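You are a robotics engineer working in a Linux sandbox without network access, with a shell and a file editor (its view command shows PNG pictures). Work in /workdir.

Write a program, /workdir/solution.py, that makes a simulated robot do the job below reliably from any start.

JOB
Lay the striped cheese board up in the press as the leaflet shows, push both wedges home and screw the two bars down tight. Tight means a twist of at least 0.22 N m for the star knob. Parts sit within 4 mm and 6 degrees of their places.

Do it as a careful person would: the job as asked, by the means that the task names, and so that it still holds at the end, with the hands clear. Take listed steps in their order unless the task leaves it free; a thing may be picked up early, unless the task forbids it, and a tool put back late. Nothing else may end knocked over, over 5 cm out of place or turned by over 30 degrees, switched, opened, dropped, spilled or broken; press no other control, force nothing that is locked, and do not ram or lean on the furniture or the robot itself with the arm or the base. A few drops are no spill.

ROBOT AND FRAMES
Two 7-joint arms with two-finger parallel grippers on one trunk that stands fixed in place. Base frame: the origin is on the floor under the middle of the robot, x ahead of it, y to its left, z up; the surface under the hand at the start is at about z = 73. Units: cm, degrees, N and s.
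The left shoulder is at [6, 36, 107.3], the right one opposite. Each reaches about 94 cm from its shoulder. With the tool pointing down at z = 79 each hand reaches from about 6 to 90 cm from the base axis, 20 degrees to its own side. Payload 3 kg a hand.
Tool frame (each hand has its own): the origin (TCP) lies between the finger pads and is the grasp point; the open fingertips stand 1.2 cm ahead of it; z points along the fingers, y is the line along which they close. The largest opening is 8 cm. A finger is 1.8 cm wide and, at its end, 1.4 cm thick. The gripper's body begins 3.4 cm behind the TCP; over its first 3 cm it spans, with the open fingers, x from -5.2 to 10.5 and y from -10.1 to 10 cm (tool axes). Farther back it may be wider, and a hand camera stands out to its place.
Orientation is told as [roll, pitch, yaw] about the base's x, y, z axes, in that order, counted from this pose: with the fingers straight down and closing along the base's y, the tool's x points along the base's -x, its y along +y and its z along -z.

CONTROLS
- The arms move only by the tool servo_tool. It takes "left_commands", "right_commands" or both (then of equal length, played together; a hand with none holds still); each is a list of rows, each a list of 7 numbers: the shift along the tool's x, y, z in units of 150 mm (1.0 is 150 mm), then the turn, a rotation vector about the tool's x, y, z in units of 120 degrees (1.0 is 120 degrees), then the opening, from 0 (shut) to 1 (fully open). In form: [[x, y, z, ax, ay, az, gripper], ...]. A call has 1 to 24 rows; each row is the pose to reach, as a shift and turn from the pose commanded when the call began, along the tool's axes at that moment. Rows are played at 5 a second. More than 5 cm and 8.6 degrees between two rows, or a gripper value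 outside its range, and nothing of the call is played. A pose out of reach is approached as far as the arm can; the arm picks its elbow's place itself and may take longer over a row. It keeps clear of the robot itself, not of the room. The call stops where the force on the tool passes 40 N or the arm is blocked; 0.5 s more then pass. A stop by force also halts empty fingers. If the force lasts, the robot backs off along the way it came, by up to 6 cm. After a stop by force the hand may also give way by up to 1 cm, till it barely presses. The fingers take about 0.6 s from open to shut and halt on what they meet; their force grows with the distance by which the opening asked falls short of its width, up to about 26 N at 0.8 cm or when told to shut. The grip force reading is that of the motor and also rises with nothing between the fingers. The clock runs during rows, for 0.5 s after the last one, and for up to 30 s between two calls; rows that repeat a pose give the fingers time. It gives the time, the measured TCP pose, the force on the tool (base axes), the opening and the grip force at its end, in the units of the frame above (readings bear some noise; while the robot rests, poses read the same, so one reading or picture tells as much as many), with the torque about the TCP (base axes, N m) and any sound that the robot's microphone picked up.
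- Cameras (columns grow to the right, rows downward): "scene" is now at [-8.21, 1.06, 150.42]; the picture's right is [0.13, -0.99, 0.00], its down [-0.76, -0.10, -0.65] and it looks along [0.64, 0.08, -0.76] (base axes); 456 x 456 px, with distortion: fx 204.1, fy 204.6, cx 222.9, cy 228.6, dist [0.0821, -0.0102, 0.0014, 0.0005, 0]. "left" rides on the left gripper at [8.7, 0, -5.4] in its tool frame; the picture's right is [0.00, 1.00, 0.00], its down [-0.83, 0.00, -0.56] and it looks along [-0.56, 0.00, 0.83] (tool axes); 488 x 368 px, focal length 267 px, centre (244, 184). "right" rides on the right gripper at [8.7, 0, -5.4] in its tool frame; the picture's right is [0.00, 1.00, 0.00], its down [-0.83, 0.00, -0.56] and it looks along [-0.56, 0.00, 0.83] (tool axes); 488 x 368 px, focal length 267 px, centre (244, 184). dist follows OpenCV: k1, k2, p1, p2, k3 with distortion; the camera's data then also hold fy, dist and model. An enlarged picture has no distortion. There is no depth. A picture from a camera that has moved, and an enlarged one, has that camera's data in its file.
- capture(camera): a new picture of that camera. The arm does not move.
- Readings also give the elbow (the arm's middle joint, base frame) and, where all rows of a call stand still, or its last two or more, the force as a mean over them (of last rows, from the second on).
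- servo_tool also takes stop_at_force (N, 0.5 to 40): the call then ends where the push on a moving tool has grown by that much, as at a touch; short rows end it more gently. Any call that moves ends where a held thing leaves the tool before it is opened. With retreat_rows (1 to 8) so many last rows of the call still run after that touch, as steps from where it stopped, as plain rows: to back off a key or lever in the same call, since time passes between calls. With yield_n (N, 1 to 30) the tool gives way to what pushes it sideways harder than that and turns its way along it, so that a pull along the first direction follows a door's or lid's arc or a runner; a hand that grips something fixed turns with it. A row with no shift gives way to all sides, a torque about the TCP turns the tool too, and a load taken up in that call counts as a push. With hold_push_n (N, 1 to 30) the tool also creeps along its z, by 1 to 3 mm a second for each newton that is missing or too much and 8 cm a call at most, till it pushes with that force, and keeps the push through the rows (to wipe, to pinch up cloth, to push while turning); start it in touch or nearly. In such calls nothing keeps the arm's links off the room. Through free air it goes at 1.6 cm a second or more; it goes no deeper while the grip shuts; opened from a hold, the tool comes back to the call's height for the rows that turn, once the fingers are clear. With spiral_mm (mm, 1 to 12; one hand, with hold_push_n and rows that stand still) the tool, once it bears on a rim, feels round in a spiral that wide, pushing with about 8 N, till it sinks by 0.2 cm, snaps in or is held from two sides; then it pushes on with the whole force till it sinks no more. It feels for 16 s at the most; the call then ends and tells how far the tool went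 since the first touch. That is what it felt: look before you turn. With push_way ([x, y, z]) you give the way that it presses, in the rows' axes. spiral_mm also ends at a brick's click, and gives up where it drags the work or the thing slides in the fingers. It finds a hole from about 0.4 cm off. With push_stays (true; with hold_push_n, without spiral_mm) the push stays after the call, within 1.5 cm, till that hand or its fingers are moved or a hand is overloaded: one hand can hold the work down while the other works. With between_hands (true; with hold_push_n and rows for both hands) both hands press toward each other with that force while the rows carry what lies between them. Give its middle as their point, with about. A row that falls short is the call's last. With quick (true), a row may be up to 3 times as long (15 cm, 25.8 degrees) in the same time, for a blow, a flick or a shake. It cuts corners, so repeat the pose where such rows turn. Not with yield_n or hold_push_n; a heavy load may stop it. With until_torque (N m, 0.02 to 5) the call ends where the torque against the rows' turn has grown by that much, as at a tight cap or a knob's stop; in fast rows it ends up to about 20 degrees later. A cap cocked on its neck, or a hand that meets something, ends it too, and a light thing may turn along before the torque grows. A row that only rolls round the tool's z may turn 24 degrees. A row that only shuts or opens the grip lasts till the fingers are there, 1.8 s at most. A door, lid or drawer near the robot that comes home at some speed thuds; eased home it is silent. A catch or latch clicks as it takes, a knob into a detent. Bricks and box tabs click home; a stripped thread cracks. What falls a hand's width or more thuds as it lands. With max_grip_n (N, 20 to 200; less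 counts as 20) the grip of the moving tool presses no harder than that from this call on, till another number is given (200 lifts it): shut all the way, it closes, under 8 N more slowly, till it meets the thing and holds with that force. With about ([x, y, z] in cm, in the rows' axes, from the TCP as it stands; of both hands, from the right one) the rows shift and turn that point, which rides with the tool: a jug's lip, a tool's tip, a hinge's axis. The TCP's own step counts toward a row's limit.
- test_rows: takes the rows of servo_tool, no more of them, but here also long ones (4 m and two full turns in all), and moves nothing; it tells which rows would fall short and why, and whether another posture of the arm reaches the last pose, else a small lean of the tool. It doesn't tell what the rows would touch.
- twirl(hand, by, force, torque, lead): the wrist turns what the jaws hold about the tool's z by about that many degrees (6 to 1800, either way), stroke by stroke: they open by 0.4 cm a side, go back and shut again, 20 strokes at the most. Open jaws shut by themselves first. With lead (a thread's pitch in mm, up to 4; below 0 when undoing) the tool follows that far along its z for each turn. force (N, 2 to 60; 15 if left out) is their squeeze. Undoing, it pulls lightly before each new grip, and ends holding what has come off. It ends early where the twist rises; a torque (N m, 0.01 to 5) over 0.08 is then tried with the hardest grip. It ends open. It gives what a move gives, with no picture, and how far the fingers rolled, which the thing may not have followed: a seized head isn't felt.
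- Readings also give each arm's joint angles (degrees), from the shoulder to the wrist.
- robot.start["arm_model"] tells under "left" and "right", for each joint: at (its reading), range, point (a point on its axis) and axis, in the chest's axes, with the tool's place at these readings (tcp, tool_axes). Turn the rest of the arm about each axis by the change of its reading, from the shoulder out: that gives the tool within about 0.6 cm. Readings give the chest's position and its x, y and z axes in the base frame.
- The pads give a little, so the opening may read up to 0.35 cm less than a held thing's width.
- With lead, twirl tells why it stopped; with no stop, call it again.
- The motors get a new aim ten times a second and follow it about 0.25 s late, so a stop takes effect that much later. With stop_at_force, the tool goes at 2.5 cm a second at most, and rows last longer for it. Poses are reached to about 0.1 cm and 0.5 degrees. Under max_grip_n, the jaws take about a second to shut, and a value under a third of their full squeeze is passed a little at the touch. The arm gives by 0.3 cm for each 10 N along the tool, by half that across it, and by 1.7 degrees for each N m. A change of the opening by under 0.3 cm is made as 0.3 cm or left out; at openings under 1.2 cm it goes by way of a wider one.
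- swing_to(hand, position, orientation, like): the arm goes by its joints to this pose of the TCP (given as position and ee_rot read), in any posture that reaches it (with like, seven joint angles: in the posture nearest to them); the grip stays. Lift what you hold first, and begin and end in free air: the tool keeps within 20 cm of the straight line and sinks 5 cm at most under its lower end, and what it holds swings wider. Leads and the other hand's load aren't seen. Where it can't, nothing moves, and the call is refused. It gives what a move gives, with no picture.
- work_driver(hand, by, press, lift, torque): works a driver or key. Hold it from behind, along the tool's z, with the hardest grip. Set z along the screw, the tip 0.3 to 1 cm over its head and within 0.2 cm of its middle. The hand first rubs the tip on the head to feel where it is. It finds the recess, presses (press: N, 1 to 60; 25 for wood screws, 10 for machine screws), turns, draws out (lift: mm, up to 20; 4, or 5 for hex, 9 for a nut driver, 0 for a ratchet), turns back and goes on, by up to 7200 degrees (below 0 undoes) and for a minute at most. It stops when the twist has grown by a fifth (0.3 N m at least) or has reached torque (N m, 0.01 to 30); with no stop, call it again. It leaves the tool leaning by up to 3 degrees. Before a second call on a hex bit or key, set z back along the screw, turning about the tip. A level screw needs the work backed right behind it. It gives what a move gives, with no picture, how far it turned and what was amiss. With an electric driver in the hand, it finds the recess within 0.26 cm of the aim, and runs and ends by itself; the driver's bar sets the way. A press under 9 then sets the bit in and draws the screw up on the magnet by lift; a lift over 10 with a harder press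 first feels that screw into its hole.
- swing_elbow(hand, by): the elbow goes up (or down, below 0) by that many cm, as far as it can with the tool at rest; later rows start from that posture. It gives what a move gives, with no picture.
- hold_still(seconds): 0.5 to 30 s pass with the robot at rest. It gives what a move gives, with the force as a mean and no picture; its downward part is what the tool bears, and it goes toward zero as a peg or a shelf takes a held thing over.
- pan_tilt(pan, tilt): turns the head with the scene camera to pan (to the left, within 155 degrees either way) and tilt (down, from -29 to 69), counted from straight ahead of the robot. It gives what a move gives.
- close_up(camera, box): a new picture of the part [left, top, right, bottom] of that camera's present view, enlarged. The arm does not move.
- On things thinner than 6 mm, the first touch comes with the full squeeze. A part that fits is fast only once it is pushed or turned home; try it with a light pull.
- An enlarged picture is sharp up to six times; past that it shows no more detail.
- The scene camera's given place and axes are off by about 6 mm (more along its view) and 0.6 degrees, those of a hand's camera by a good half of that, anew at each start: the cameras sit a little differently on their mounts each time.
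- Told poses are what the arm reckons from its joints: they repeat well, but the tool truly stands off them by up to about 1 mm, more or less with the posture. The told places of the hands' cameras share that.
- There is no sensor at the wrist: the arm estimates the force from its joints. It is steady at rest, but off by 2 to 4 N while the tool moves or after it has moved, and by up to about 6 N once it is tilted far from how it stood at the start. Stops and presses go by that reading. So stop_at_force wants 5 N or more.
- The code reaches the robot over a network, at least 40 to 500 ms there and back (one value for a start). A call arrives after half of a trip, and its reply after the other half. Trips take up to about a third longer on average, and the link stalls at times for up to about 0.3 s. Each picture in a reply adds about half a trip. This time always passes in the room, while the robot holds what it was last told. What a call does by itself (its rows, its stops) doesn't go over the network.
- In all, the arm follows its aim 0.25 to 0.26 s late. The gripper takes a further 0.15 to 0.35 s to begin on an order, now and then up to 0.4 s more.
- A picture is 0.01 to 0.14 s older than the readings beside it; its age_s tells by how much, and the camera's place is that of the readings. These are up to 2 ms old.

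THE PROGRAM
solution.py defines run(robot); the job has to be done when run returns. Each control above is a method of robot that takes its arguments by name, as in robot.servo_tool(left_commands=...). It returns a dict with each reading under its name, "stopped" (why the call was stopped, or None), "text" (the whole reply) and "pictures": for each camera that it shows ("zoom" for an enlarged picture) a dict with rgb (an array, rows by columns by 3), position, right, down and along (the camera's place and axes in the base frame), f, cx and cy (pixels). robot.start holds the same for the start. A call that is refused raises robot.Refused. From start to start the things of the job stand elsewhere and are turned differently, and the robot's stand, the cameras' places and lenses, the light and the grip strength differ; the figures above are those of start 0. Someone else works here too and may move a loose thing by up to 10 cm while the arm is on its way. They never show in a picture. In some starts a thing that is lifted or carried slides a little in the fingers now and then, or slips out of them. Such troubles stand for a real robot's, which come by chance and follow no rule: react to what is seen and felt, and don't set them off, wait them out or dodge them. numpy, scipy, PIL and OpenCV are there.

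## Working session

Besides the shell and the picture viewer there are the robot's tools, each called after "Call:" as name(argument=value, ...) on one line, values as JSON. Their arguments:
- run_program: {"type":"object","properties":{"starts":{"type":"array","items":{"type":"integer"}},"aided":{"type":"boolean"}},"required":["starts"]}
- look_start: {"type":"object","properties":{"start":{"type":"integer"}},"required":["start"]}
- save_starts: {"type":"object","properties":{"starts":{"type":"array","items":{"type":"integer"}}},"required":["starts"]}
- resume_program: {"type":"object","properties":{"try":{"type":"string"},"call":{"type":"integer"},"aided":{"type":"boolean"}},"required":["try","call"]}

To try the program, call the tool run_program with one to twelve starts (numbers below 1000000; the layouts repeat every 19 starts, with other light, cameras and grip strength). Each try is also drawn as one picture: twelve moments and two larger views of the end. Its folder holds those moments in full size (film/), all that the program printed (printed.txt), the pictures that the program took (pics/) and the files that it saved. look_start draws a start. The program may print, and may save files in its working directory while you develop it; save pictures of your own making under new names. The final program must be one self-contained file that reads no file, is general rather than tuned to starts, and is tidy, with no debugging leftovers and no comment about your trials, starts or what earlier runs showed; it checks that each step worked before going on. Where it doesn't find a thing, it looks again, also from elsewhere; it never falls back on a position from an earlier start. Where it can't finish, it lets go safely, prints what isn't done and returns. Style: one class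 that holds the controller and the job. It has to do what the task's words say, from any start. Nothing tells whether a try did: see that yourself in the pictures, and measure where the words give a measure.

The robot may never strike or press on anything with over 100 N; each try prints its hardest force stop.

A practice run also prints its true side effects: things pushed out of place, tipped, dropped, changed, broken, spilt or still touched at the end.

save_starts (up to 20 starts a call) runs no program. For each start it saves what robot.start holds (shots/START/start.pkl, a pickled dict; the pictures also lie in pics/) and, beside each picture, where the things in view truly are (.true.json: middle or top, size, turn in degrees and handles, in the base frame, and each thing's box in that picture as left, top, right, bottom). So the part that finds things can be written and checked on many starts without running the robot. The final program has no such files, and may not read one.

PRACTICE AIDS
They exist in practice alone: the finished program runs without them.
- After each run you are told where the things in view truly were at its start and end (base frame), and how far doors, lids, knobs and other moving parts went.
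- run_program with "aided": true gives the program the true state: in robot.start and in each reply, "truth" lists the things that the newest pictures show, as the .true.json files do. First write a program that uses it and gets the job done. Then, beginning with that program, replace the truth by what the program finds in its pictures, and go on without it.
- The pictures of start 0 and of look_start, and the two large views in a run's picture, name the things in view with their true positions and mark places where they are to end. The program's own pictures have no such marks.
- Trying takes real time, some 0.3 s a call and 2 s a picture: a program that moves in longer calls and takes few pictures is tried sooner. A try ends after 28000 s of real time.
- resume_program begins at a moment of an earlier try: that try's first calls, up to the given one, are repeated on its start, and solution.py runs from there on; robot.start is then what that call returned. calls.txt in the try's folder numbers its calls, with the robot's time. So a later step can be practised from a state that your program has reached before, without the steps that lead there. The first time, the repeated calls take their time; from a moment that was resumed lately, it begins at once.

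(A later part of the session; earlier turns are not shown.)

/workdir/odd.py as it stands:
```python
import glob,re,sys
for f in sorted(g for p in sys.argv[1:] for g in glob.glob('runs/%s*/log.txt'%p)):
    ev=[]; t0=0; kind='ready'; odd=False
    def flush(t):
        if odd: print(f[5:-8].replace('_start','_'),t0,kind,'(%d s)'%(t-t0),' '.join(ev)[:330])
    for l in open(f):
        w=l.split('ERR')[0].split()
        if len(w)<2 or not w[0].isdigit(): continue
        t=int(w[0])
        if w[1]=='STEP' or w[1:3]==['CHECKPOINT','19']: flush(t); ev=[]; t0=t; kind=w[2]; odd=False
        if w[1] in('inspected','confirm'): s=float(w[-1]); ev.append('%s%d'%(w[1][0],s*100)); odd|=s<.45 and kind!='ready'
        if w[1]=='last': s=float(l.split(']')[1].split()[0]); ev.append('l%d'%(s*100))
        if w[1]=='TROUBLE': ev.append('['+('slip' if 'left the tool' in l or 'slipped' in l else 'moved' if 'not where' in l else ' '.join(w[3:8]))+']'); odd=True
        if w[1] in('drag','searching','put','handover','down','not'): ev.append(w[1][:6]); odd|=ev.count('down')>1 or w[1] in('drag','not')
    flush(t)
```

Call:
run_program(starts=[124,127,144,128,129,130,131,133], aided=false)

```text
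start 124: the program ran to its end; ended at 2153 s after 1036 calls; force stops 0; side effects: none; picture: runs/036_start124/film.png
truly, at the start (base frame, cm): brown hardwood strip middle [68.5, 13.8, 75.3], turned -91.0 degrees; cream hardwood strip middle [68.8, -30.6, 75.3], turned -89.0 degrees; red hardwood strip middle [69.1, 23.0, 75.3], turned -90.0 degrees; cream hardwood strip middle [68.5, 18.4, 75.3], turned -91.0 degrees; orange hardwood strip middle [68.8, -21.4, 75.3], turned -89.0 degrees; brown hardwood strip middle [69.1, -35.2, 75.3], turned -90.0 degrees; orange hardwood strip middle [68.5, 32.2, 75.3], turned -91.0 degrees; cream hardwood strip middle [68.8, -26.0, 75.3], turned -89.0 degrees; red hardwood strip middle [69.1, -39.8, 75.3], turned -90.0 degrees; cream hardwood strip middle [68.5, 36.8, 75.3], turned -91.0 degrees; brown hardwood strip middle [68.8, 27.6, 75.3], turned -89.0 degrees; oak wedge middle [91.9, -35.9, 76.5], turned -119.0 degrees; oak wedge middle [86.3, -42.2, 76.5], turned 12.0 degrees; clamping bar middle [43.8, 22.0, 74.9], turned 70.0 degrees; clamping bar middle [46.0, -16.2, 74.2], turned -87.0 degrees; star knob middle [91.8, 27.7, 75.3], turned 151.0 degrees
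truly, at the end (base frame, cm): brown hardwood strip middle [66.1, -10.9, 78.0], turned -90.0 degrees; cream hardwood strip middle [66.0, -6.3, 78.0], turned -90.0 degrees; red hardwood strip middle [66.1, 3.1, 78.0], turned -90.0 degrees; cream hardwood strip middle [66.1, 4.5, 78.0], turned -90.0 degrees; orange hardwood strip middle [66.2, -4.5, 78.0], turned -90.0 degrees; brown hardwood strip middle [66.1, -2.3, 78.0], turned -90.0 degrees; orange hardwood strip middle [66.1, -0.1, 78.0], turned -90.0 degrees; cream hardwood strip middle [66.1, 1.7, 78.0], turned -90.0 degrees; red hardwood strip middle [66.1, -7.7, 78.0], turned -90.0 degrees; cream hardwood strip middle [66.1, -9.1, 78.0], turned -90.0 degrees; brown hardwood strip middle [66.1, 6.3, 78.0], turned -90.0 degrees; oak wedge middle [62.8, -13.6, 79.2], turned -90.0 degrees; oak wedge middle [69.4, -13.6, 79.2], turned -90.0 degrees; clamping bar middle [74.2, -3.8, 80.3], turned 90.0 degrees; clamping bar middle [57.9, -3.8, 80.3], turned -90.0 degrees; star knob middle [57.9, -16.0, 82.6], turned 115.0 degrees
Trying again: the red slipped out
Trying again: stopped in row 11 (right hand): the held thing left the tool; the commanded pose is now the measured one

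start 127: the program ran to its end; ended at 2592 s after 1188 calls; force stops 0; side effects: none; picture: runs/036_start127/film.png
truly, at the start (base frame, cm): brown hardwood strip middle [63.1, 16.9, 75.3], turned -80.0 degrees; cream hardwood strip middle [68.8, -30.6, 75.3], turned -89.0 degrees; red hardwood strip middle [69.1, 23.0, 75.3], turned -90.0 degrees; cream hardwood strip middle [46.0, 18.3, 73.7], turned 89.0 degrees; orange hardwood strip middle [68.8, -21.4, 75.3], turned -89.0 degrees; brown hardwood strip middle [69.1, -35.2, 75.3], turned -90.0 degrees; orange hardwood strip middle [68.5, 32.2, 75.3], turned -91.0 degrees; cream hardwood strip middle [68.8, -26.0, 75.3], turned -89.0 degrees; red hardwood strip middle [69.1, -39.8, 75.3], turned -90.0 degrees; cream hardwood strip middle [68.5, 36.8, 75.3], turned -91.0 degrees; brown hardwood strip middle [70.3, 26.7, 75.3], turned 93.0 degrees; oak wedge middle [82.7, -44.7, 76.5], turned -102.0 degrees; oak wedge middle [86.1, -32.5, 76.5], turned -7.0 degrees; clamping bar middle [43.1, 12.5, 74.2], turned -89.0 degrees; clamping bar middle [46.0, -23.1, 74.2], turned 91.0 degrees; star knob middle [88.3, 39.5, 75.3], turned -57.0 degrees
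truly, at the end (base frame, cm): brown hardwood strip middle [65.9, 6.4, 78.0], turned 90.0 degrees; cream hardwood strip middle [65.9, 1.8, 78.0], turned -90.0 degrees; red hardwood strip middle [66.0, -7.6, 78.0], turned 90.0 degrees; cream hardwood strip middle [66.1, -9.0, 78.0], turned 90.0 degrees; orange hardwood strip middle [65.9, -4.4, 78.0], turned -90.0 degrees; brown hardwood strip middle [65.9, -2.2, 78.0], turned -90.0 degrees; orange hardwood strip middle [66.0, 0.0, 78.0], turned 90.0 degrees; cream hardwood strip middle [65.9, 4.6, 78.0], turned -90.0 degrees; red hardwood strip middle [65.9, 3.2, 78.0], turned -90.0 degrees; cream hardwood strip middle [66.1, -6.2, 78.0], turned 90.0 degrees; brown hardwood strip middle [66.0, -10.8, 78.0], turned 90.0 degrees; oak wedge middle [69.4, -13.4, 79.2], turned -90.0 degrees; oak wedge middle [62.8, -13.5, 79.2], turned -90.0 degrees; clamping bar middle [74.1, -3.6, 80.3], turned -90.0 degrees; clamping bar middle [57.7, -3.6, 80.3], turned 90.0 degrees; star knob middle [74.3, -15.8, 82.6], turned 116.0 degrees
Trying again: the cream is not where it was
Trying again: the fingers find no room round the cream
Trying again: the fingers find no room round the cream

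start 144: the program ran to its end; ended at 2782 s after 1307 calls; force stops 0; side effects: none; picture: runs/036_start144/film.png
truly, at the start (base frame, cm): brown hardwood strip middle [68.5, 23.8, 75.3], turned -91.0 degrees; cream hardwood strip middle [68.8, -20.6, 75.3], turned -89.0 degrees; red hardwood strip middle [69.1, 33.0, 75.3], turned -90.0 degrees; cream hardwood strip middle [68.5, 28.4, 75.3], turned -91.0 degrees; orange hardwood strip middle [68.8, -11.4, 75.3], turned -89.0 degrees; brown hardwood strip middle [69.1, -25.2, 75.3], turned -90.0 degrees; orange hardwood strip middle [68.5, 42.2, 75.3], turned -91.0 degrees; cream hardwood strip middle [68.8, -16.0, 75.3], turned -89.0 degrees; red hardwood strip middle [68.8, -31.4, 75.3], turned -105.0 degrees; cream hardwood strip middle [68.5, 46.8, 75.3], turned -91.0 degrees; brown hardwood strip middle [68.8, 37.6, 75.3], turned -89.0 degrees; oak wedge middle [87.3, -36.2, 76.5], turned 44.0 degrees; oak wedge middle [85.1, -23.0, 76.5], turned -3.0 degrees; clamping bar middle [46.9, 35.5, 75.2], turned 113.0 degrees; clamping bar middle [46.2, -16.4, 75.0], turned -102.0 degrees; star knob middle [86.8, 35.0, 75.3], turned 158.0 degrees
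truly, at the end (base frame, cm): brown hardwood strip middle [66.0, -1.0, 78.0], turned -90.0 degrees; cream hardwood strip middle [66.0, 11.6, 78.0], turned -90.0 degrees; red hardwood strip middle [66.0, 13.0, 78.0], turned -90.0 degrees; cream hardwood strip middle [66.0, 14.4, 78.0], turned -90.0 degrees; orange hardwood strip middle [65.9, 5.4, 78.0], turned -90.0 degrees; brown hardwood strip middle [66.0, 7.6, 78.0], turned -90.0 degrees; orange hardwood strip middle [66.0, 9.8, 78.0], turned -90.0 degrees; cream hardwood strip middle [66.1, 0.8, 78.0], turned 90.0 degrees; red hardwood strip middle [66.0, 2.2, 78.0], turned -90.0 degrees; cream hardwood strip middle [66.1, 3.6, 78.0], turned -90.0 degrees; brown hardwood strip middle [66.1, 16.2, 78.0], turned -90.0 degrees; oak wedge middle [62.7, -3.7, 79.2], turned -90.0 degrees; oak wedge middle [69.3, -3.7, 79.2], turned -90.0 degrees; clamping bar middle [57.7, 6.2, 80.3], turned 90.0 degrees; clamping bar middle [74.1, 6.1, 80.3], turned -90.0 degrees; star knob middle [74.2, -6.1, 82.6], turned 179.0 degrees
Trying again: stopped in row 7 (right hand): the held thing left the tool; the commanded pose is now the measured one
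Trying again: stopped in row 7 (left hand): the held thing left the tool; the commanded pose is now the measured one
Trying again: stopped in row 4 (left hand): the held thing left the tool; the commanded pose is now the measured one
Trying again: the fingers find no room round the knob
Trying again: the fingers find no room round the knob

start 128: the program ran to its end; ended at 2458 s after 985 calls; force stops 0; side effects: none; picture: runs/036_start128/film.png
truly, at the start (base frame, cm): brown hardwood strip middle [68.5, 23.8, 75.3], turned -91.0 degrees; cream hardwood strip middle [68.8, -20.6, 75.3], turned -89.0 degrees; red hardwood strip middle [44.0, 38.7, 73.7], turned 158.0 degrees; cream hardwood strip middle [68.5, 28.4, 75.3], turned -91.0 degrees; orange hardwood strip middle [68.8, -11.4, 75.3], turned -89.0 degrees; brown hardwood strip middle [69.1, -25.2, 75.3], turned -90.0 degrees; orange hardwood strip middle [68.5, 42.2, 75.3], turned -91.0 degrees; cream hardwood strip middle [68.8, -16.0, 75.3], turned -89.0 degrees; red hardwood strip middle [70.9, -33.4, 75.3], turned 69.0 degrees; cream hardwood strip middle [68.5, 46.8, 75.3], turned -91.0 degrees; brown hardwood strip middle [68.8, 37.6, 75.3], turned -89.0 degrees; oak wedge middle [92.5, -21.8, 76.5], turned 93.0 degrees; oak wedge middle [86.3, -30.3, 76.5], turned -136.0 degrees; clamping bar middle [53.0, 36.2, 75.4], turned -90.0 degrees; clamping bar middle [53.0, -23.8, 75.4], turned -90.0 degrees; star knob middle [91.1, 47.5, 75.3], turned -8.0 degrees
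truly, at the end (base frame, cm): brown hardwood strip middle [66.3, -0.9, 78.0], turned -90.0 degrees; cream hardwood strip middle [66.3, 3.7, 78.0], turned -90.0 degrees; red hardwood strip middle [66.3, 2.3, 78.0], turned -90.0 degrees; cream hardwood strip middle [66.3, 14.5, 78.0], turned -90.0 degrees; orange hardwood strip middle [66.3, 5.5, 78.0], turned -90.0 degrees; brown hardwood strip middle [66.3, 7.7, 78.0], turned -90.0 degrees; orange hardwood strip middle [66.3, 9.9, 78.0], turned -90.0 degrees; cream hardwood strip middle [66.3, 11.7, 78.0], turned -90.0 degrees; red hardwood strip middle [66.3, 13.1, 78.0], turned 90.0 degrees; cream hardwood strip middle [66.3, 0.9, 78.0], turned -90.0 degrees; brown hardwood strip middle [66.3, 16.3, 78.0], turned -90.0 degrees; oak wedge middle [63.1, -3.6, 79.2], turned -90.0 degrees; oak wedge middle [69.7, -3.6, 79.2], turned -90.0 degrees; clamping bar middle [58.0, 6.2, 80.3], turned -90.0 degrees; clamping bar middle [74.5, 6.2, 80.3], turned -90.0 degrees; star knob middle [58.2, -6.0, 82.6], turned 60.0 degrees
Trying again: the red is not where it was

start 129: the program ran to its end; ended at 2601 s after 1077 calls; force stops 1, the hardest at 42 N; side effects: none; picture: runs/036_start129/film.png
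truly, at the start (base frame, cm): brown hardwood strip middle [68.5, 18.8, 75.3], turned -91.0 degrees; cream hardwood strip middle [68.8, -25.6, 75.3], turned -89.0 degrees; red hardwood strip middle [69.1, 28.0, 75.3], turned -90.0 degrees; cream hardwood strip middle [44.5, 28.4, 74.7], turned -159.0 degrees; orange hardwood strip middle [68.8, -16.4, 75.3], turned -89.0 degrees; brown hardwood strip middle [69.1, -30.2, 75.3], turned -90.0 degrees; orange hardwood strip middle [68.5, 37.2, 75.3], turned -91.0 degrees; cream hardwood strip middle [68.8, -21.0, 75.3], turned -89.0 degrees; red hardwood strip middle [69.1, -34.8, 75.3], turned -90.0 degrees; cream hardwood strip middle [68.5, 41.8, 75.3], turned -91.0 degrees; brown hardwood strip middle [68.8, 32.6, 75.3], turned -89.0 degrees; oak wedge middle [89.6, -30.6, 76.5], turned -99.0 degrees; oak wedge middle [84.4, -41.8, 76.5], turned -140.0 degrees; clamping bar middle [44.0, 0.6, 74.3], turned 95.0 degrees; clamping bar middle [53.0, -28.8, 75.4], turned -90.0 degrees; star knob middle [94.0, 32.9, 75.3], turned -147.0 degrees
truly, at the end (base frame, cm): brown hardwood strip middle [66.0, -5.9, 78.0], turned -90.0 degrees; cream hardwood strip middle [66.2, 6.7, 78.0], turned -90.0 degrees; red hardwood strip middle [66.1, 8.1, 78.0], turned -90.0 degrees; cream hardwood strip middle [66.1, -4.1, 78.0], turned 90.0 degrees; orange hardwood strip middle [66.1, 0.5, 78.0], turned -90.0 degrees; brown hardwood strip middle [66.1, 11.3, 78.0], turned -90.0 degrees; orange hardwood strip middle [66.1, 4.9, 78.0], turned -90.0 degrees; cream hardwood strip middle [66.1, -1.3, 78.0], turned -90.0 degrees; red hardwood strip middle [66.1, -2.7, 78.0], turned -90.0 degrees; cream hardwood strip middle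 [66.1, 9.5, 78.0], turned -90.0 degrees; brown hardwood strip middle [66.1, 2.7, 78.0], turned 90.0 degrees; oak wedge middle [69.4, -8.6, 79.2], turned -90.0 degrees; oak wedge middle [62.8, -8.6, 79.2], turned -91.0 degrees; clamping bar middle [57.9, 1.2, 80.3], turned 89.0 degrees; clamping bar middle [74.3, 1.1, 80.3], turned -91.0 degrees; star knob middle [58.1, 13.4, 82.6], turned -33.0 degrees
Trying again: stopped in row 1 (right hand): the held thing left the tool; the commanded pose is now the measured one

start 130: the program ran to its end; ended at 2160 s after 963 calls; force stops 0; side effects: none; picture: runs/036_start130/film.png
truly, at the start (base frame, cm): brown hardwood strip middle [68.5, 23.8, 75.3], turned -91.0 degrees; cream hardwood strip middle [68.8, -20.6, 75.3], turned -89.0 degrees; red hardwood strip middle [69.1, 33.0, 75.3], turned -90.0 degrees; cream hardwood strip middle [68.5, 28.4, 75.3], turned -91.0 degrees; orange hardwood strip middle [68.8, -11.4, 75.3], turned -89.0 degrees; brown hardwood strip middle [69.1, -25.2, 75.3], turned -90.0 degrees; orange hardwood strip middle [68.5, 42.2, 75.3], turned -91.0 degrees; cream hardwood strip middle [68.8, -16.0, 75.3], turned -89.0 degrees; red hardwood strip middle [69.1, -29.8, 75.3], turned -90.0 degrees; cream hardwood strip middle [68.5, 46.8, 75.3], turned -91.0 degrees; brown hardwood strip middle [68.8, 37.6, 75.3], turned -89.0 degrees; oak wedge middle [84.5, -24.7, 76.5], turned 91.0 degrees; oak wedge middle [79.5, -33.9, 76.5], turned 98.0 degrees; clamping bar middle [49.3, 27.7, 75.4], turned -84.0 degrees; clamping bar middle [47.0, -9.3, 75.1], turned -106.0 degrees; star knob middle [84.3, 46.2, 75.3], turned -90.0 degrees
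truly, at the end (base frame, cm): brown hardwood strip middle [66.1, -0.8, 78.0], turned -89.0 degrees; cream hardwood strip middle [66.1, 3.8, 78.0], turned -89.0 degrees; red hardwood strip middle [66.0, 13.2, 78.0], turned -89.0 degrees; cream hardwood strip middle [65.9, 14.6, 78.0], turned -89.0 degrees; orange hardwood strip middle [66.0, 5.6, 78.0], turned -89.0 degrees; brown hardwood strip middle [66.0, 7.8, 78.0], turned -89.0 degrees; orange hardwood strip middle [66.0, 10.0, 78.0], turned -89.0 degrees; cream hardwood strip middle [66.0, 11.8, 78.0], turned -89.0 degrees; red hardwood strip middle [66.1, 2.4, 78.0], turned -89.0 degrees; cream hardwood strip middle [66.2, 1.0, 78.0], turned -89.0 degrees; brown hardwood strip middle [66.0, 16.4, 78.0], turned -89.0 degrees; oak wedge middle [62.9, -3.5, 79.2], turned -89.0 degrees; oak wedge middle [69.5, -3.4, 79.2], turned -89.0 degrees; clamping bar middle [57.8, 6.1, 80.3], turned -90.0 degrees; clamping bar middle [74.2, 6.4, 80.3], turned -90.0 degrees; star knob middle [74.1, 18.6, 82.6], turned -146.0 degrees

start 131: the program ran to its end; ended at 2120 s after 972 calls; force stops 0; side effects: none; picture: runs/036_start131/film.png
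truly, at the start (base frame, cm): brown hardwood strip middle [68.5, 28.8, 75.3], turned -91.0 degrees; cream hardwood strip middle [68.8, -15.6, 75.3], turned -89.0 degrees; red hardwood strip middle [69.1, 38.0, 75.3], turned -90.0 degrees; cream hardwood strip middle [68.5, 33.4, 75.3], turned -91.0 degrees; orange hardwood strip middle [45.0, -5.4, 74.1], turned -9.0 degrees; brown hardwood strip middle [69.1, -20.2, 75.3], turned -90.0 degrees; orange hardwood strip middle [68.5, 47.2, 75.3], turned -91.0 degrees; cream hardwood strip middle [68.8, -11.0, 75.3], turned -89.0 degrees; red hardwood strip middle [69.1, -24.8, 75.3], turned -90.0 degrees; cream hardwood strip middle [68.5, 51.8, 75.3], turned -91.0 degrees; brown hardwood strip middle [68.8, 42.6, 75.3], turned -89.0 degrees; oak wedge middle [89.7, -25.0, 76.5], turned 39.0 degrees; oak wedge middle [80.0, -29.2, 76.5], turned -11.0 degrees; clamping bar middle [49.1, 40.9, 75.4], turned -114.0 degrees; clamping bar middle [53.0, -18.8, 75.4], turned -90.0 degrees; star knob middle [84.8, 49.3, 75.3], turned -106.0 degrees
truly, at the end (base frame, cm): brown hardwood strip middle [66.0, 4.0, 78.0], turned -90.0 degrees; cream hardwood strip middle [66.0, 8.6, 78.0], turned -90.0 degrees; red hardwood strip middle [66.1, 18.0, 78.0], turned -90.0 degrees; cream hardwood strip middle [66.1, 19.4, 78.0], turned -90.0 degrees; orange hardwood strip middle [66.0, 10.4, 78.0], turned -90.0 degrees; brown hardwood strip middle [66.0, 12.6, 78.0], turned -90.0 degrees; orange hardwood strip middle [66.0, 14.8, 78.0], turned -90.0 degrees; cream hardwood strip middle [66.1, 16.6, 78.0], turned -90.0 degrees; red hardwood strip middle [66.1, 7.2, 78.0], turned -90.0 degrees; cream hardwood strip middle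 [66.1, 5.8, 78.0], turned -90.0 degrees; brown hardwood strip middle [66.1, 21.2, 78.0], turned -90.0 degrees; oak wedge middle [62.7, 1.3, 79.2], turned -90.0 degrees; oak wedge middle [69.3, 1.3, 79.2], turned -90.0 degrees; clamping bar middle [57.8, 11.2, 80.3], turned -90.0 degrees; clamping bar middle [74.2, 11.2, 80.3], turned -90.0 degrees; star knob middle [74.4, 23.3, 82.6], turned 43.0 degrees

start 133: the program ran to its end; ended at 2330 s after 1078 calls; force stops 0; side effects: none; picture: runs/036_start133/film.png
truly, at the start (base frame, cm): brown hardwood strip middle [68.5, 23.8, 75.3], turned -91.0 degrees; cream hardwood strip middle [68.8, -20.6, 75.3], turned -89.0 degrees; red hardwood strip middle [69.1, 33.0, 75.3], turned -90.0 degrees; cream hardwood strip middle [45.5, 40.1, 74.7], turned -164.0 degrees; orange hardwood strip middle [68.8, -11.4, 75.3], turned -89.0 degrees; brown hardwood strip middle [69.1, -25.2, 75.3], turned -90.0 degrees; orange hardwood strip middle [68.5, 42.2, 75.3], turned -91.0 degrees; cream hardwood strip middle [43.4, -17.0, 74.1], turned -179.0 degrees; red hardwood strip middle [69.1, -29.8, 75.3], turned -90.0 degrees; cream hardwood strip middle [68.5, 46.8, 75.3], turned -91.0 degrees; brown hardwood strip middle [68.8, 37.6, 75.3], turned -89.0 degrees; oak wedge middle [87.6, -32.1, 76.5], turned -4.0 degrees; oak wedge middle [84.3, -39.8, 76.2], turned 40.0 degrees; clamping bar middle [53.0, 36.2, 75.4], turned -90.0 degrees; clamping bar middle [49.2, -23.3, 75.4], turned -93.0 degrees; star knob middle [87.6, 50.2, 75.3], turned -138.0 degrees
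truly, at the end (base frame, cm): brown hardwood strip middle [66.2, -0.9, 78.0], turned -90.0 degrees; cream hardwood strip middle [66.2, 11.7, 78.0], turned -90.0 degrees; red hardwood strip middle [66.1, 13.1, 78.0], turned -90.0 degrees; cream hardwood strip middle [66.3, 3.7, 78.0], turned 90.0 degrees; orange hardwood strip middle [66.2, 5.5, 78.0], turned -90.0 degrees; brown hardwood strip middle [66.1, 7.7, 78.0], turned -90.0 degrees; orange hardwood strip middle [66.2, 9.9, 78.0], turned -90.0 degrees; cream hardwood strip middle [66.2, 0.9, 78.0], turned 90.0 degrees; red hardwood strip middle [66.1, 2.3, 78.0], turned -90.0 degrees; cream hardwood strip middle [66.2, 14.5, 78.0], turned -90.0 degrees; brown hardwood strip middle [66.1, 16.3, 78.0], turned -90.0 degrees; oak wedge middle [69.5, -3.5, 79.2], turned -90.0 degrees; oak wedge middle [62.9, -3.5, 79.2], turned -90.0 degrees; clamping bar middle [57.9, 6.2, 80.3], turned -90.0 degrees; clamping bar middle [74.3, 6.2, 80.3], turned -90.0 degrees; star knob middle [58.0, 18.5, 82.6], turned -95.0 degrees
Trying again: the cream slipped out
Trying again: stopped in row 6 (left hand): the held thing left the tool; the commanded pose is now the measured one
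```

```bash
cd /workdir && cp -r src src_036 2>/dev/null; ls; wc -l src/*; grep -n -i "limit\|force" runs/036_start129/log.txt | head -20
```

```text
a.out
a.png
a.txt
b.out
b.txt
base.py
build.sh
colours.pkl
ds0.pkl
ds1.pkl
dump.py
e1.py
e2.py
e3.py
e4.py
e5.py
e6.py
e7.py
ed.py
ends.py
es15.pkl
final.sh
fitpress.py
ka.npy
kb.npy
lg.sh
lib.py
lint.py
loads.pkl
looks.py
m.png
mkx.py
mont.py
odd.py
off.py
old_50_survey.txt
p.out
p.py
p1.py
p2.py
p3.py
p4.py
p5.py
par.sh
pics
pk.py
pk.sh
runs
shots
small.pkl
solution.py
src
src_023
src_024
src_029
src_031
src_032
src_035
src_036
src_ctx4
st.py
start0
stats.py
t1.py
t10.py
t100.py
t101.py
t102.py
t103.py
t104.py
t105.py
t106.py
t11.py
t12.py
t13.py
t14.py
t2.py
t20.py
t21.py
t22.py
t23.py
t24.py
t25.py
t26.py
t3.py
t30.py
t31.py
t32.py
t33.py
t34.py
t35.py
t36.py
t37.py
t38.py
t39.py
t4.py
t40.py
t41.py
t5.py
t50.py
t51.py
t52.py
t53.py
t54.py
t55.py
t56.py
t57.py
t58.py
t59.py
t6.py
t60.py
t61.py
t62.py
t63.py
t64.py
t65.py
t66.py
t67.py
t68.py
t69.py
t7.py
t70.py
t8.py
t80.py
t81.py
t82.py
t83.py
t84.py
t85.py
t86.py
t87.py
t88.py
t89.py
t9.py
t90.py
t91.py
t92.py
t93.py
t94.py
t95.py
t96.py
t97.py
t98.py
t99.py
ta.pkl
tb.pkl
tri.py
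x.py
    18 src/00_head.py
    50 src/05_const.py
   218 src/10_geom.py
   119 src/20_shapes.py
   120 src/30_motion.py
   175 src/40_see.py
    97 src/45_press.py
    62 src/48_relief.py
   278 src/50_survey.py
   164 src/55_stock.py
   105 src/60_room.py
   243 src/65_pick.py
   198 src/67_regrip.py
   368 src/70_job.py
    25 src/89_dev.py
    16 src/90_run.py
  2256 total
39:   call 152 {'stopped in row 15 (right hand)': "the force on the tool changed by as much as was asked; the commanded pose now lies on the row's line, as far a"} stopped in row 15 (right hand): the force on the tool changed by as much as was asked; the commanded pose now lies on the row's line, as far along as the tool got
40:234 down 0.21 [-0.04 -0.01] [-0.7  0.4 -1. ] hand): the force on the tool changed by as mu
61:   call 186 {'stopped in row 16 (left hand)': "the force on the tool changed by as much as was asked; the commanded pose now lies on the row's line, as far a"} stopped in row 16 (left hand): the force on the tool changed by as much as was asked; the commanded pose now lies on the row's line, as far along as the tool got
62:297 down -0.02 [-0.02 -0.09] [-0.2 -0.1  0.2] and): the force on the tool changed by as muc
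76:   call 211 {'stops so far': '1, the hardest at 42 N', 'stopped in row 1 (left hand)': 'the force on the tool passed its limit at 42 N (the readings are from after the stop); the commanded pose is n'} stopped in row 1 (left hand): the force on the tool passed its limit at 42 N (the readings are from after the stop); the commanded pose is now the measured one
87:   call 219 {'stops so far': '1, the hardest at 42 N', 'stopped in row 16 (left hand)': "the force on the tool changed by as much as was asked; the commanded pose now lies on the row's line, as far a"} stopped in row 16 (left hand): the force on the tool changed by as much as was asked; the commanded pose now lies on the row's line, as far along as the tool got
88:352 down 0.09 [-0.01 -0.01] [-0.6 -2.1  0.4] and): the force on the tool changed by as muc
132:   call 253 {'stops so far': '1, the hardest at 42 N', 'stopped in row 16 (right hand)': "the force on the tool changed by as much as was asked; the commanded pose now lies on the row's line, as far a"} stopped in row 16 (right hand): the force on the tool changed by as much as was asked; the commanded pose now lies on the row's line, as far along as the tool got
133:412 down -0.05 [ 0.09 -0.06] [-1.5  0.2  2.5] hand): the force on the tool changed by as mu
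142:   call 262 {'stops so far': '1, the hardest at 42 N', 'stopped in row 11 (right hand)': "the force on the tool changed by as much as was asked; the commanded pose now lies on the row's line, as far a"} stopped in row 11 (right hand): the force on the tool changed by as much as was asked; the commanded pose now lies on the row's line, as far along as the tool got
177:   call 287 {'stops so far': '1, the hardest at 42 N', 'stopped in row 15 (left hand)': "the force on the tool changed by as much as was asked; the commanded pose now lies on the row's line, as far a"} stopped in row 15 (left hand): the force on the tool changed by as much as was asked; the commanded pose now lies on the row's line, as far along as the tool got
178:474 down -0.05 [ 0.01 -0.04] [-0.9 -1.2  1.7] and): the force on the tool changed by as muc
223:   call 322 {'stops so far': '1, the hardest at 42 N', 'stopped in row 16 (left hand)': "the force on the tool changed by as much as was asked; the commanded pose now lies on the row's line, as far a"} stopped in row 16 (left hand): the force on the tool changed by as much as was asked; the commanded pose now lies on the row's line, as far along as the tool got
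224:538 down -0.06 [0.02 0.03] [-1.   0.1  2.3] and): the force on the tool changed by as muc
268:   call 356 {'stops so far': '1, the hardest at 42 N', 'stopped in row 16 (right hand)': "the force on the tool changed by as much as was asked; the commanded pose now lies on the row's line, as far a"} stopped in row 16 (right hand): the force on the tool changed by as much as was asked; the commanded pose now lies on the row's line, as far along as the tool got
269:600 down -0.13 [0.04 0.04] [-3.2 -1.  -0.4] hand): the force on the tool changed by as mu
312:   call 389 {'stops so far': '1, the hardest at 42 N', 'stopped in row 16 (right hand)': "the force on the tool changed by as much as was asked; the commanded pose now lies on the row's line, as far a"} stopped in row 16 (right hand): the force on the tool changed by as much as was asked; the commanded pose now lies on the row's line, as far along as the tool got
313:655 down -0.07 [0.01 0.08] [-2.6  0.1  1.3] hand): the force on the tool changed by as mu
356:   call 422 {'stops so far': '1, the hardest at 42 N', 'stopped in row 15 (right hand)': "the force on the tool changed by as much as was asked; the commanded pose now lies on the row's line, as far a"} stopped in row 15 (right hand): the force on the tool changed by as much as was asked; the commanded pose now lies on the row's line, as far along as the tool got
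357:713 down -0.13 [0.06 0.04] [-0.8 -0.6 -1. ] hand): the force on the tool changed by as mu
```

```bash
cd /workdir && python3 odd.py 036 | cut -c1-220 | head -120
```

```text
036_124 254 red (88 s) i79 l69 [slip] search i80 l65 down c75
036_124 592 red (148 s) i75 l73 [slip] search i70 drag search i69 l49 handov down c64
036_127 346 cream (223 s) i74 l7 [moved] i14 search i15 search i25 i40 search i71 l75 down c69
036_127 870 cream (216 s) i77 l77 [fingers find no room round] i76 l73 [fingers find no room round] i76 drag search i80 drag search i74 l65 handov down c77
036_128 327 red (79 s) i73 l7 [moved] i73 i71 l75 down c71
036_129 936 wedge (241 s) i86 l73 put i76 l78 [slip] search i72 i73 l63 put i79 l75 down c72
036_130 1128 knob (255 s) i68 l61 down put i67 l62 down down c49 i74
036_131 1542 knob (208 s) i75 l60 put i79 l70 down c44 i73 i70
036_133 331 cream (91 s) i70 l74 [slip] search i69 l73 down c67
036_133 1516 knob (242 s) i72 l70 put put i76 l68 [slip] search i76 l68 down c60
036_144 321 cream (93 s) i75 l67 [slip] search i75 l70 down c71
036_144 1262 knob (334 s) i77 l74 put [slip] search i73 l69 put [slip] search i75 l67 put i81 l56 down c60
036_144 1596 knob (348 s) i62 l64 put put put put put i71 i67 l73 put i74 i70 l85 put i83 l72 down down c74
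036_144 1944 knob (493 s) i70 drag search i56 i63 drag search i74 i72 l74 [fingers find no room round] i74 l71 [fingers find no room round] i72 drag search i76 i76 l66 put i76 i72 l77 put i78 l68 down c74
```

```bash
cd /workdir && sed -n 60,92p runs/036_start129/log.txt | cut -c1-260; sed -n 200,222p runs/036_start129/calls.txt | cut -c1-260
```

```text
292 aim left [0.02 0.02 0.  ] -0.12 0.72 True
   call 186 {'stopped in row 16 (left hand)': "the force on the tool changed by as much as was asked; the commanded pose now lies on the row's line, as far a"} stopped in row 16 (left hand): the force on the tool changed by as much as was asked; the commanded 
297 down -0.02 [-0.02 -0.09] [-0.2 -0.1  0.2] and): the force on the tool changed by as muc
297 load 1.33 [0.71] [0.02 0.   0.  ] [-0.    0.13 -0.04] 
314 pushed left [-0.01 -0.03 -0.03] [ 1.2 -4.4  0.2] False
   call 198 {'1.49 times; it has an f, cx and cy of its own': ''} None
   call 200 {'1.48 times; it has an f, cx and cy of its own': ''} None
322 press left [66.4   1.25 76.97] -0.05 0.76
322 confirm cream [-0.09  0.03 -0.03] [ 2.04 -0.03  0.09] 0.72 
322 CHECKPOINT 2 call 200
322 STEP red [0.  6.9 1.1]
322 joints [12. 33. 30.] [-25. -30.   2.]
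   call 202 {'1.41 times; it has an f, cx and cy of its own': ''} None
   call 204 {'1.32 times; it has an f, cx and cy of its own': ''} None
328 inspected red [69.15 28.07 75.31] [ 1. -0. -0.] [-0.   -0.01  1.  ] 0.76 
332 last look left [ 0.02 -0.    0.  ] 0.78 cost 1.13 rot [-0.4, 0.2, -0.4] grip [-4.5   0.    0.62]
   call 211 {'stops so far': '1, the hardest at 42 N', 'stopped in row 1 (left hand)': 'the force on the tool passed its limit at 42 N (the readings are from after the stop); the commanded pose is n'} stopped in row 1 (left hand): the force on the tool passed 
338 closed 1.36 1.4 [ 0.01  0.   -0.08]
   call 212 {'stops so far': '1, the hardest at 42 N'} None
340 load 1.33 [0.67] [-0.03  0.04  0.05] [ 0.   -1.67  0.21] 
340 joints [-12.  35.  19.] [-25. -30.   2.]
   call 214 {'stops so far': '1, the hardest at 42 N'} None
344 load 1.33 [0.73] [-0.07  0.03  0.02] [ 0.   -0.19  0.12] 
344 aim left [-0.    0.02  0.  ] -0.11 0.7 True
   call 216 {'stops so far': '1, the hardest at 42 N'} None
   call 217 {'stops so far': '1, the hardest at 42 N'} None
   call 218 {'stops so far': '1, the hardest at 42 N'} None
   call 219 {'stops so far': '1, the hardest at 42 N', 'stopped in row 16 (left hand)': "the force on the tool changed by as much as was asked; the commanded pose now lies on the row's line, as far a"} stopped in row 16 (left hand): the force on the tool chang
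352 down 0.09 [-0.01 -0.01] [-0.6 -2.1  0.4] and): the force on the tool changed by as muc
352 load 1.33 [0.74] [-0.02 -0.03  0.03] [ 0.   -0.5  -0.19] 
   call 221 {'stops so far': '1, the hardest at 42 N'} None
   call 222 {'stops so far': '1, the hardest at 42 N'} None
   call 223 {'stops so far': '1, the hardest at 42 N'} None
200 321.8 s close_up
201 325.7 s servo_tool
202 326.0 s close_up
203 328.5 s servo_tool
204 328.7 s close_up
205 331.5 s servo_tool
206 331.7 s capture
207 333.0 s servo_tool
208 333.9 s servo_tool
209 334.9 s servo_tool
210 336.8 s servo_tool
211 338.0 s servo_tool
212 340.4 s servo_tool
213 340.6 s capture
214 344.3 s servo_tool
215 344.5 s capture
216 345.8 s servo_tool
217 346.7 s servo_tool
218 347.6 s servo_tool
219 351.6 s servo_tool
220 351.8 s capture
221 353.5 s servo_tool
222 355.2 s servo_tool
```

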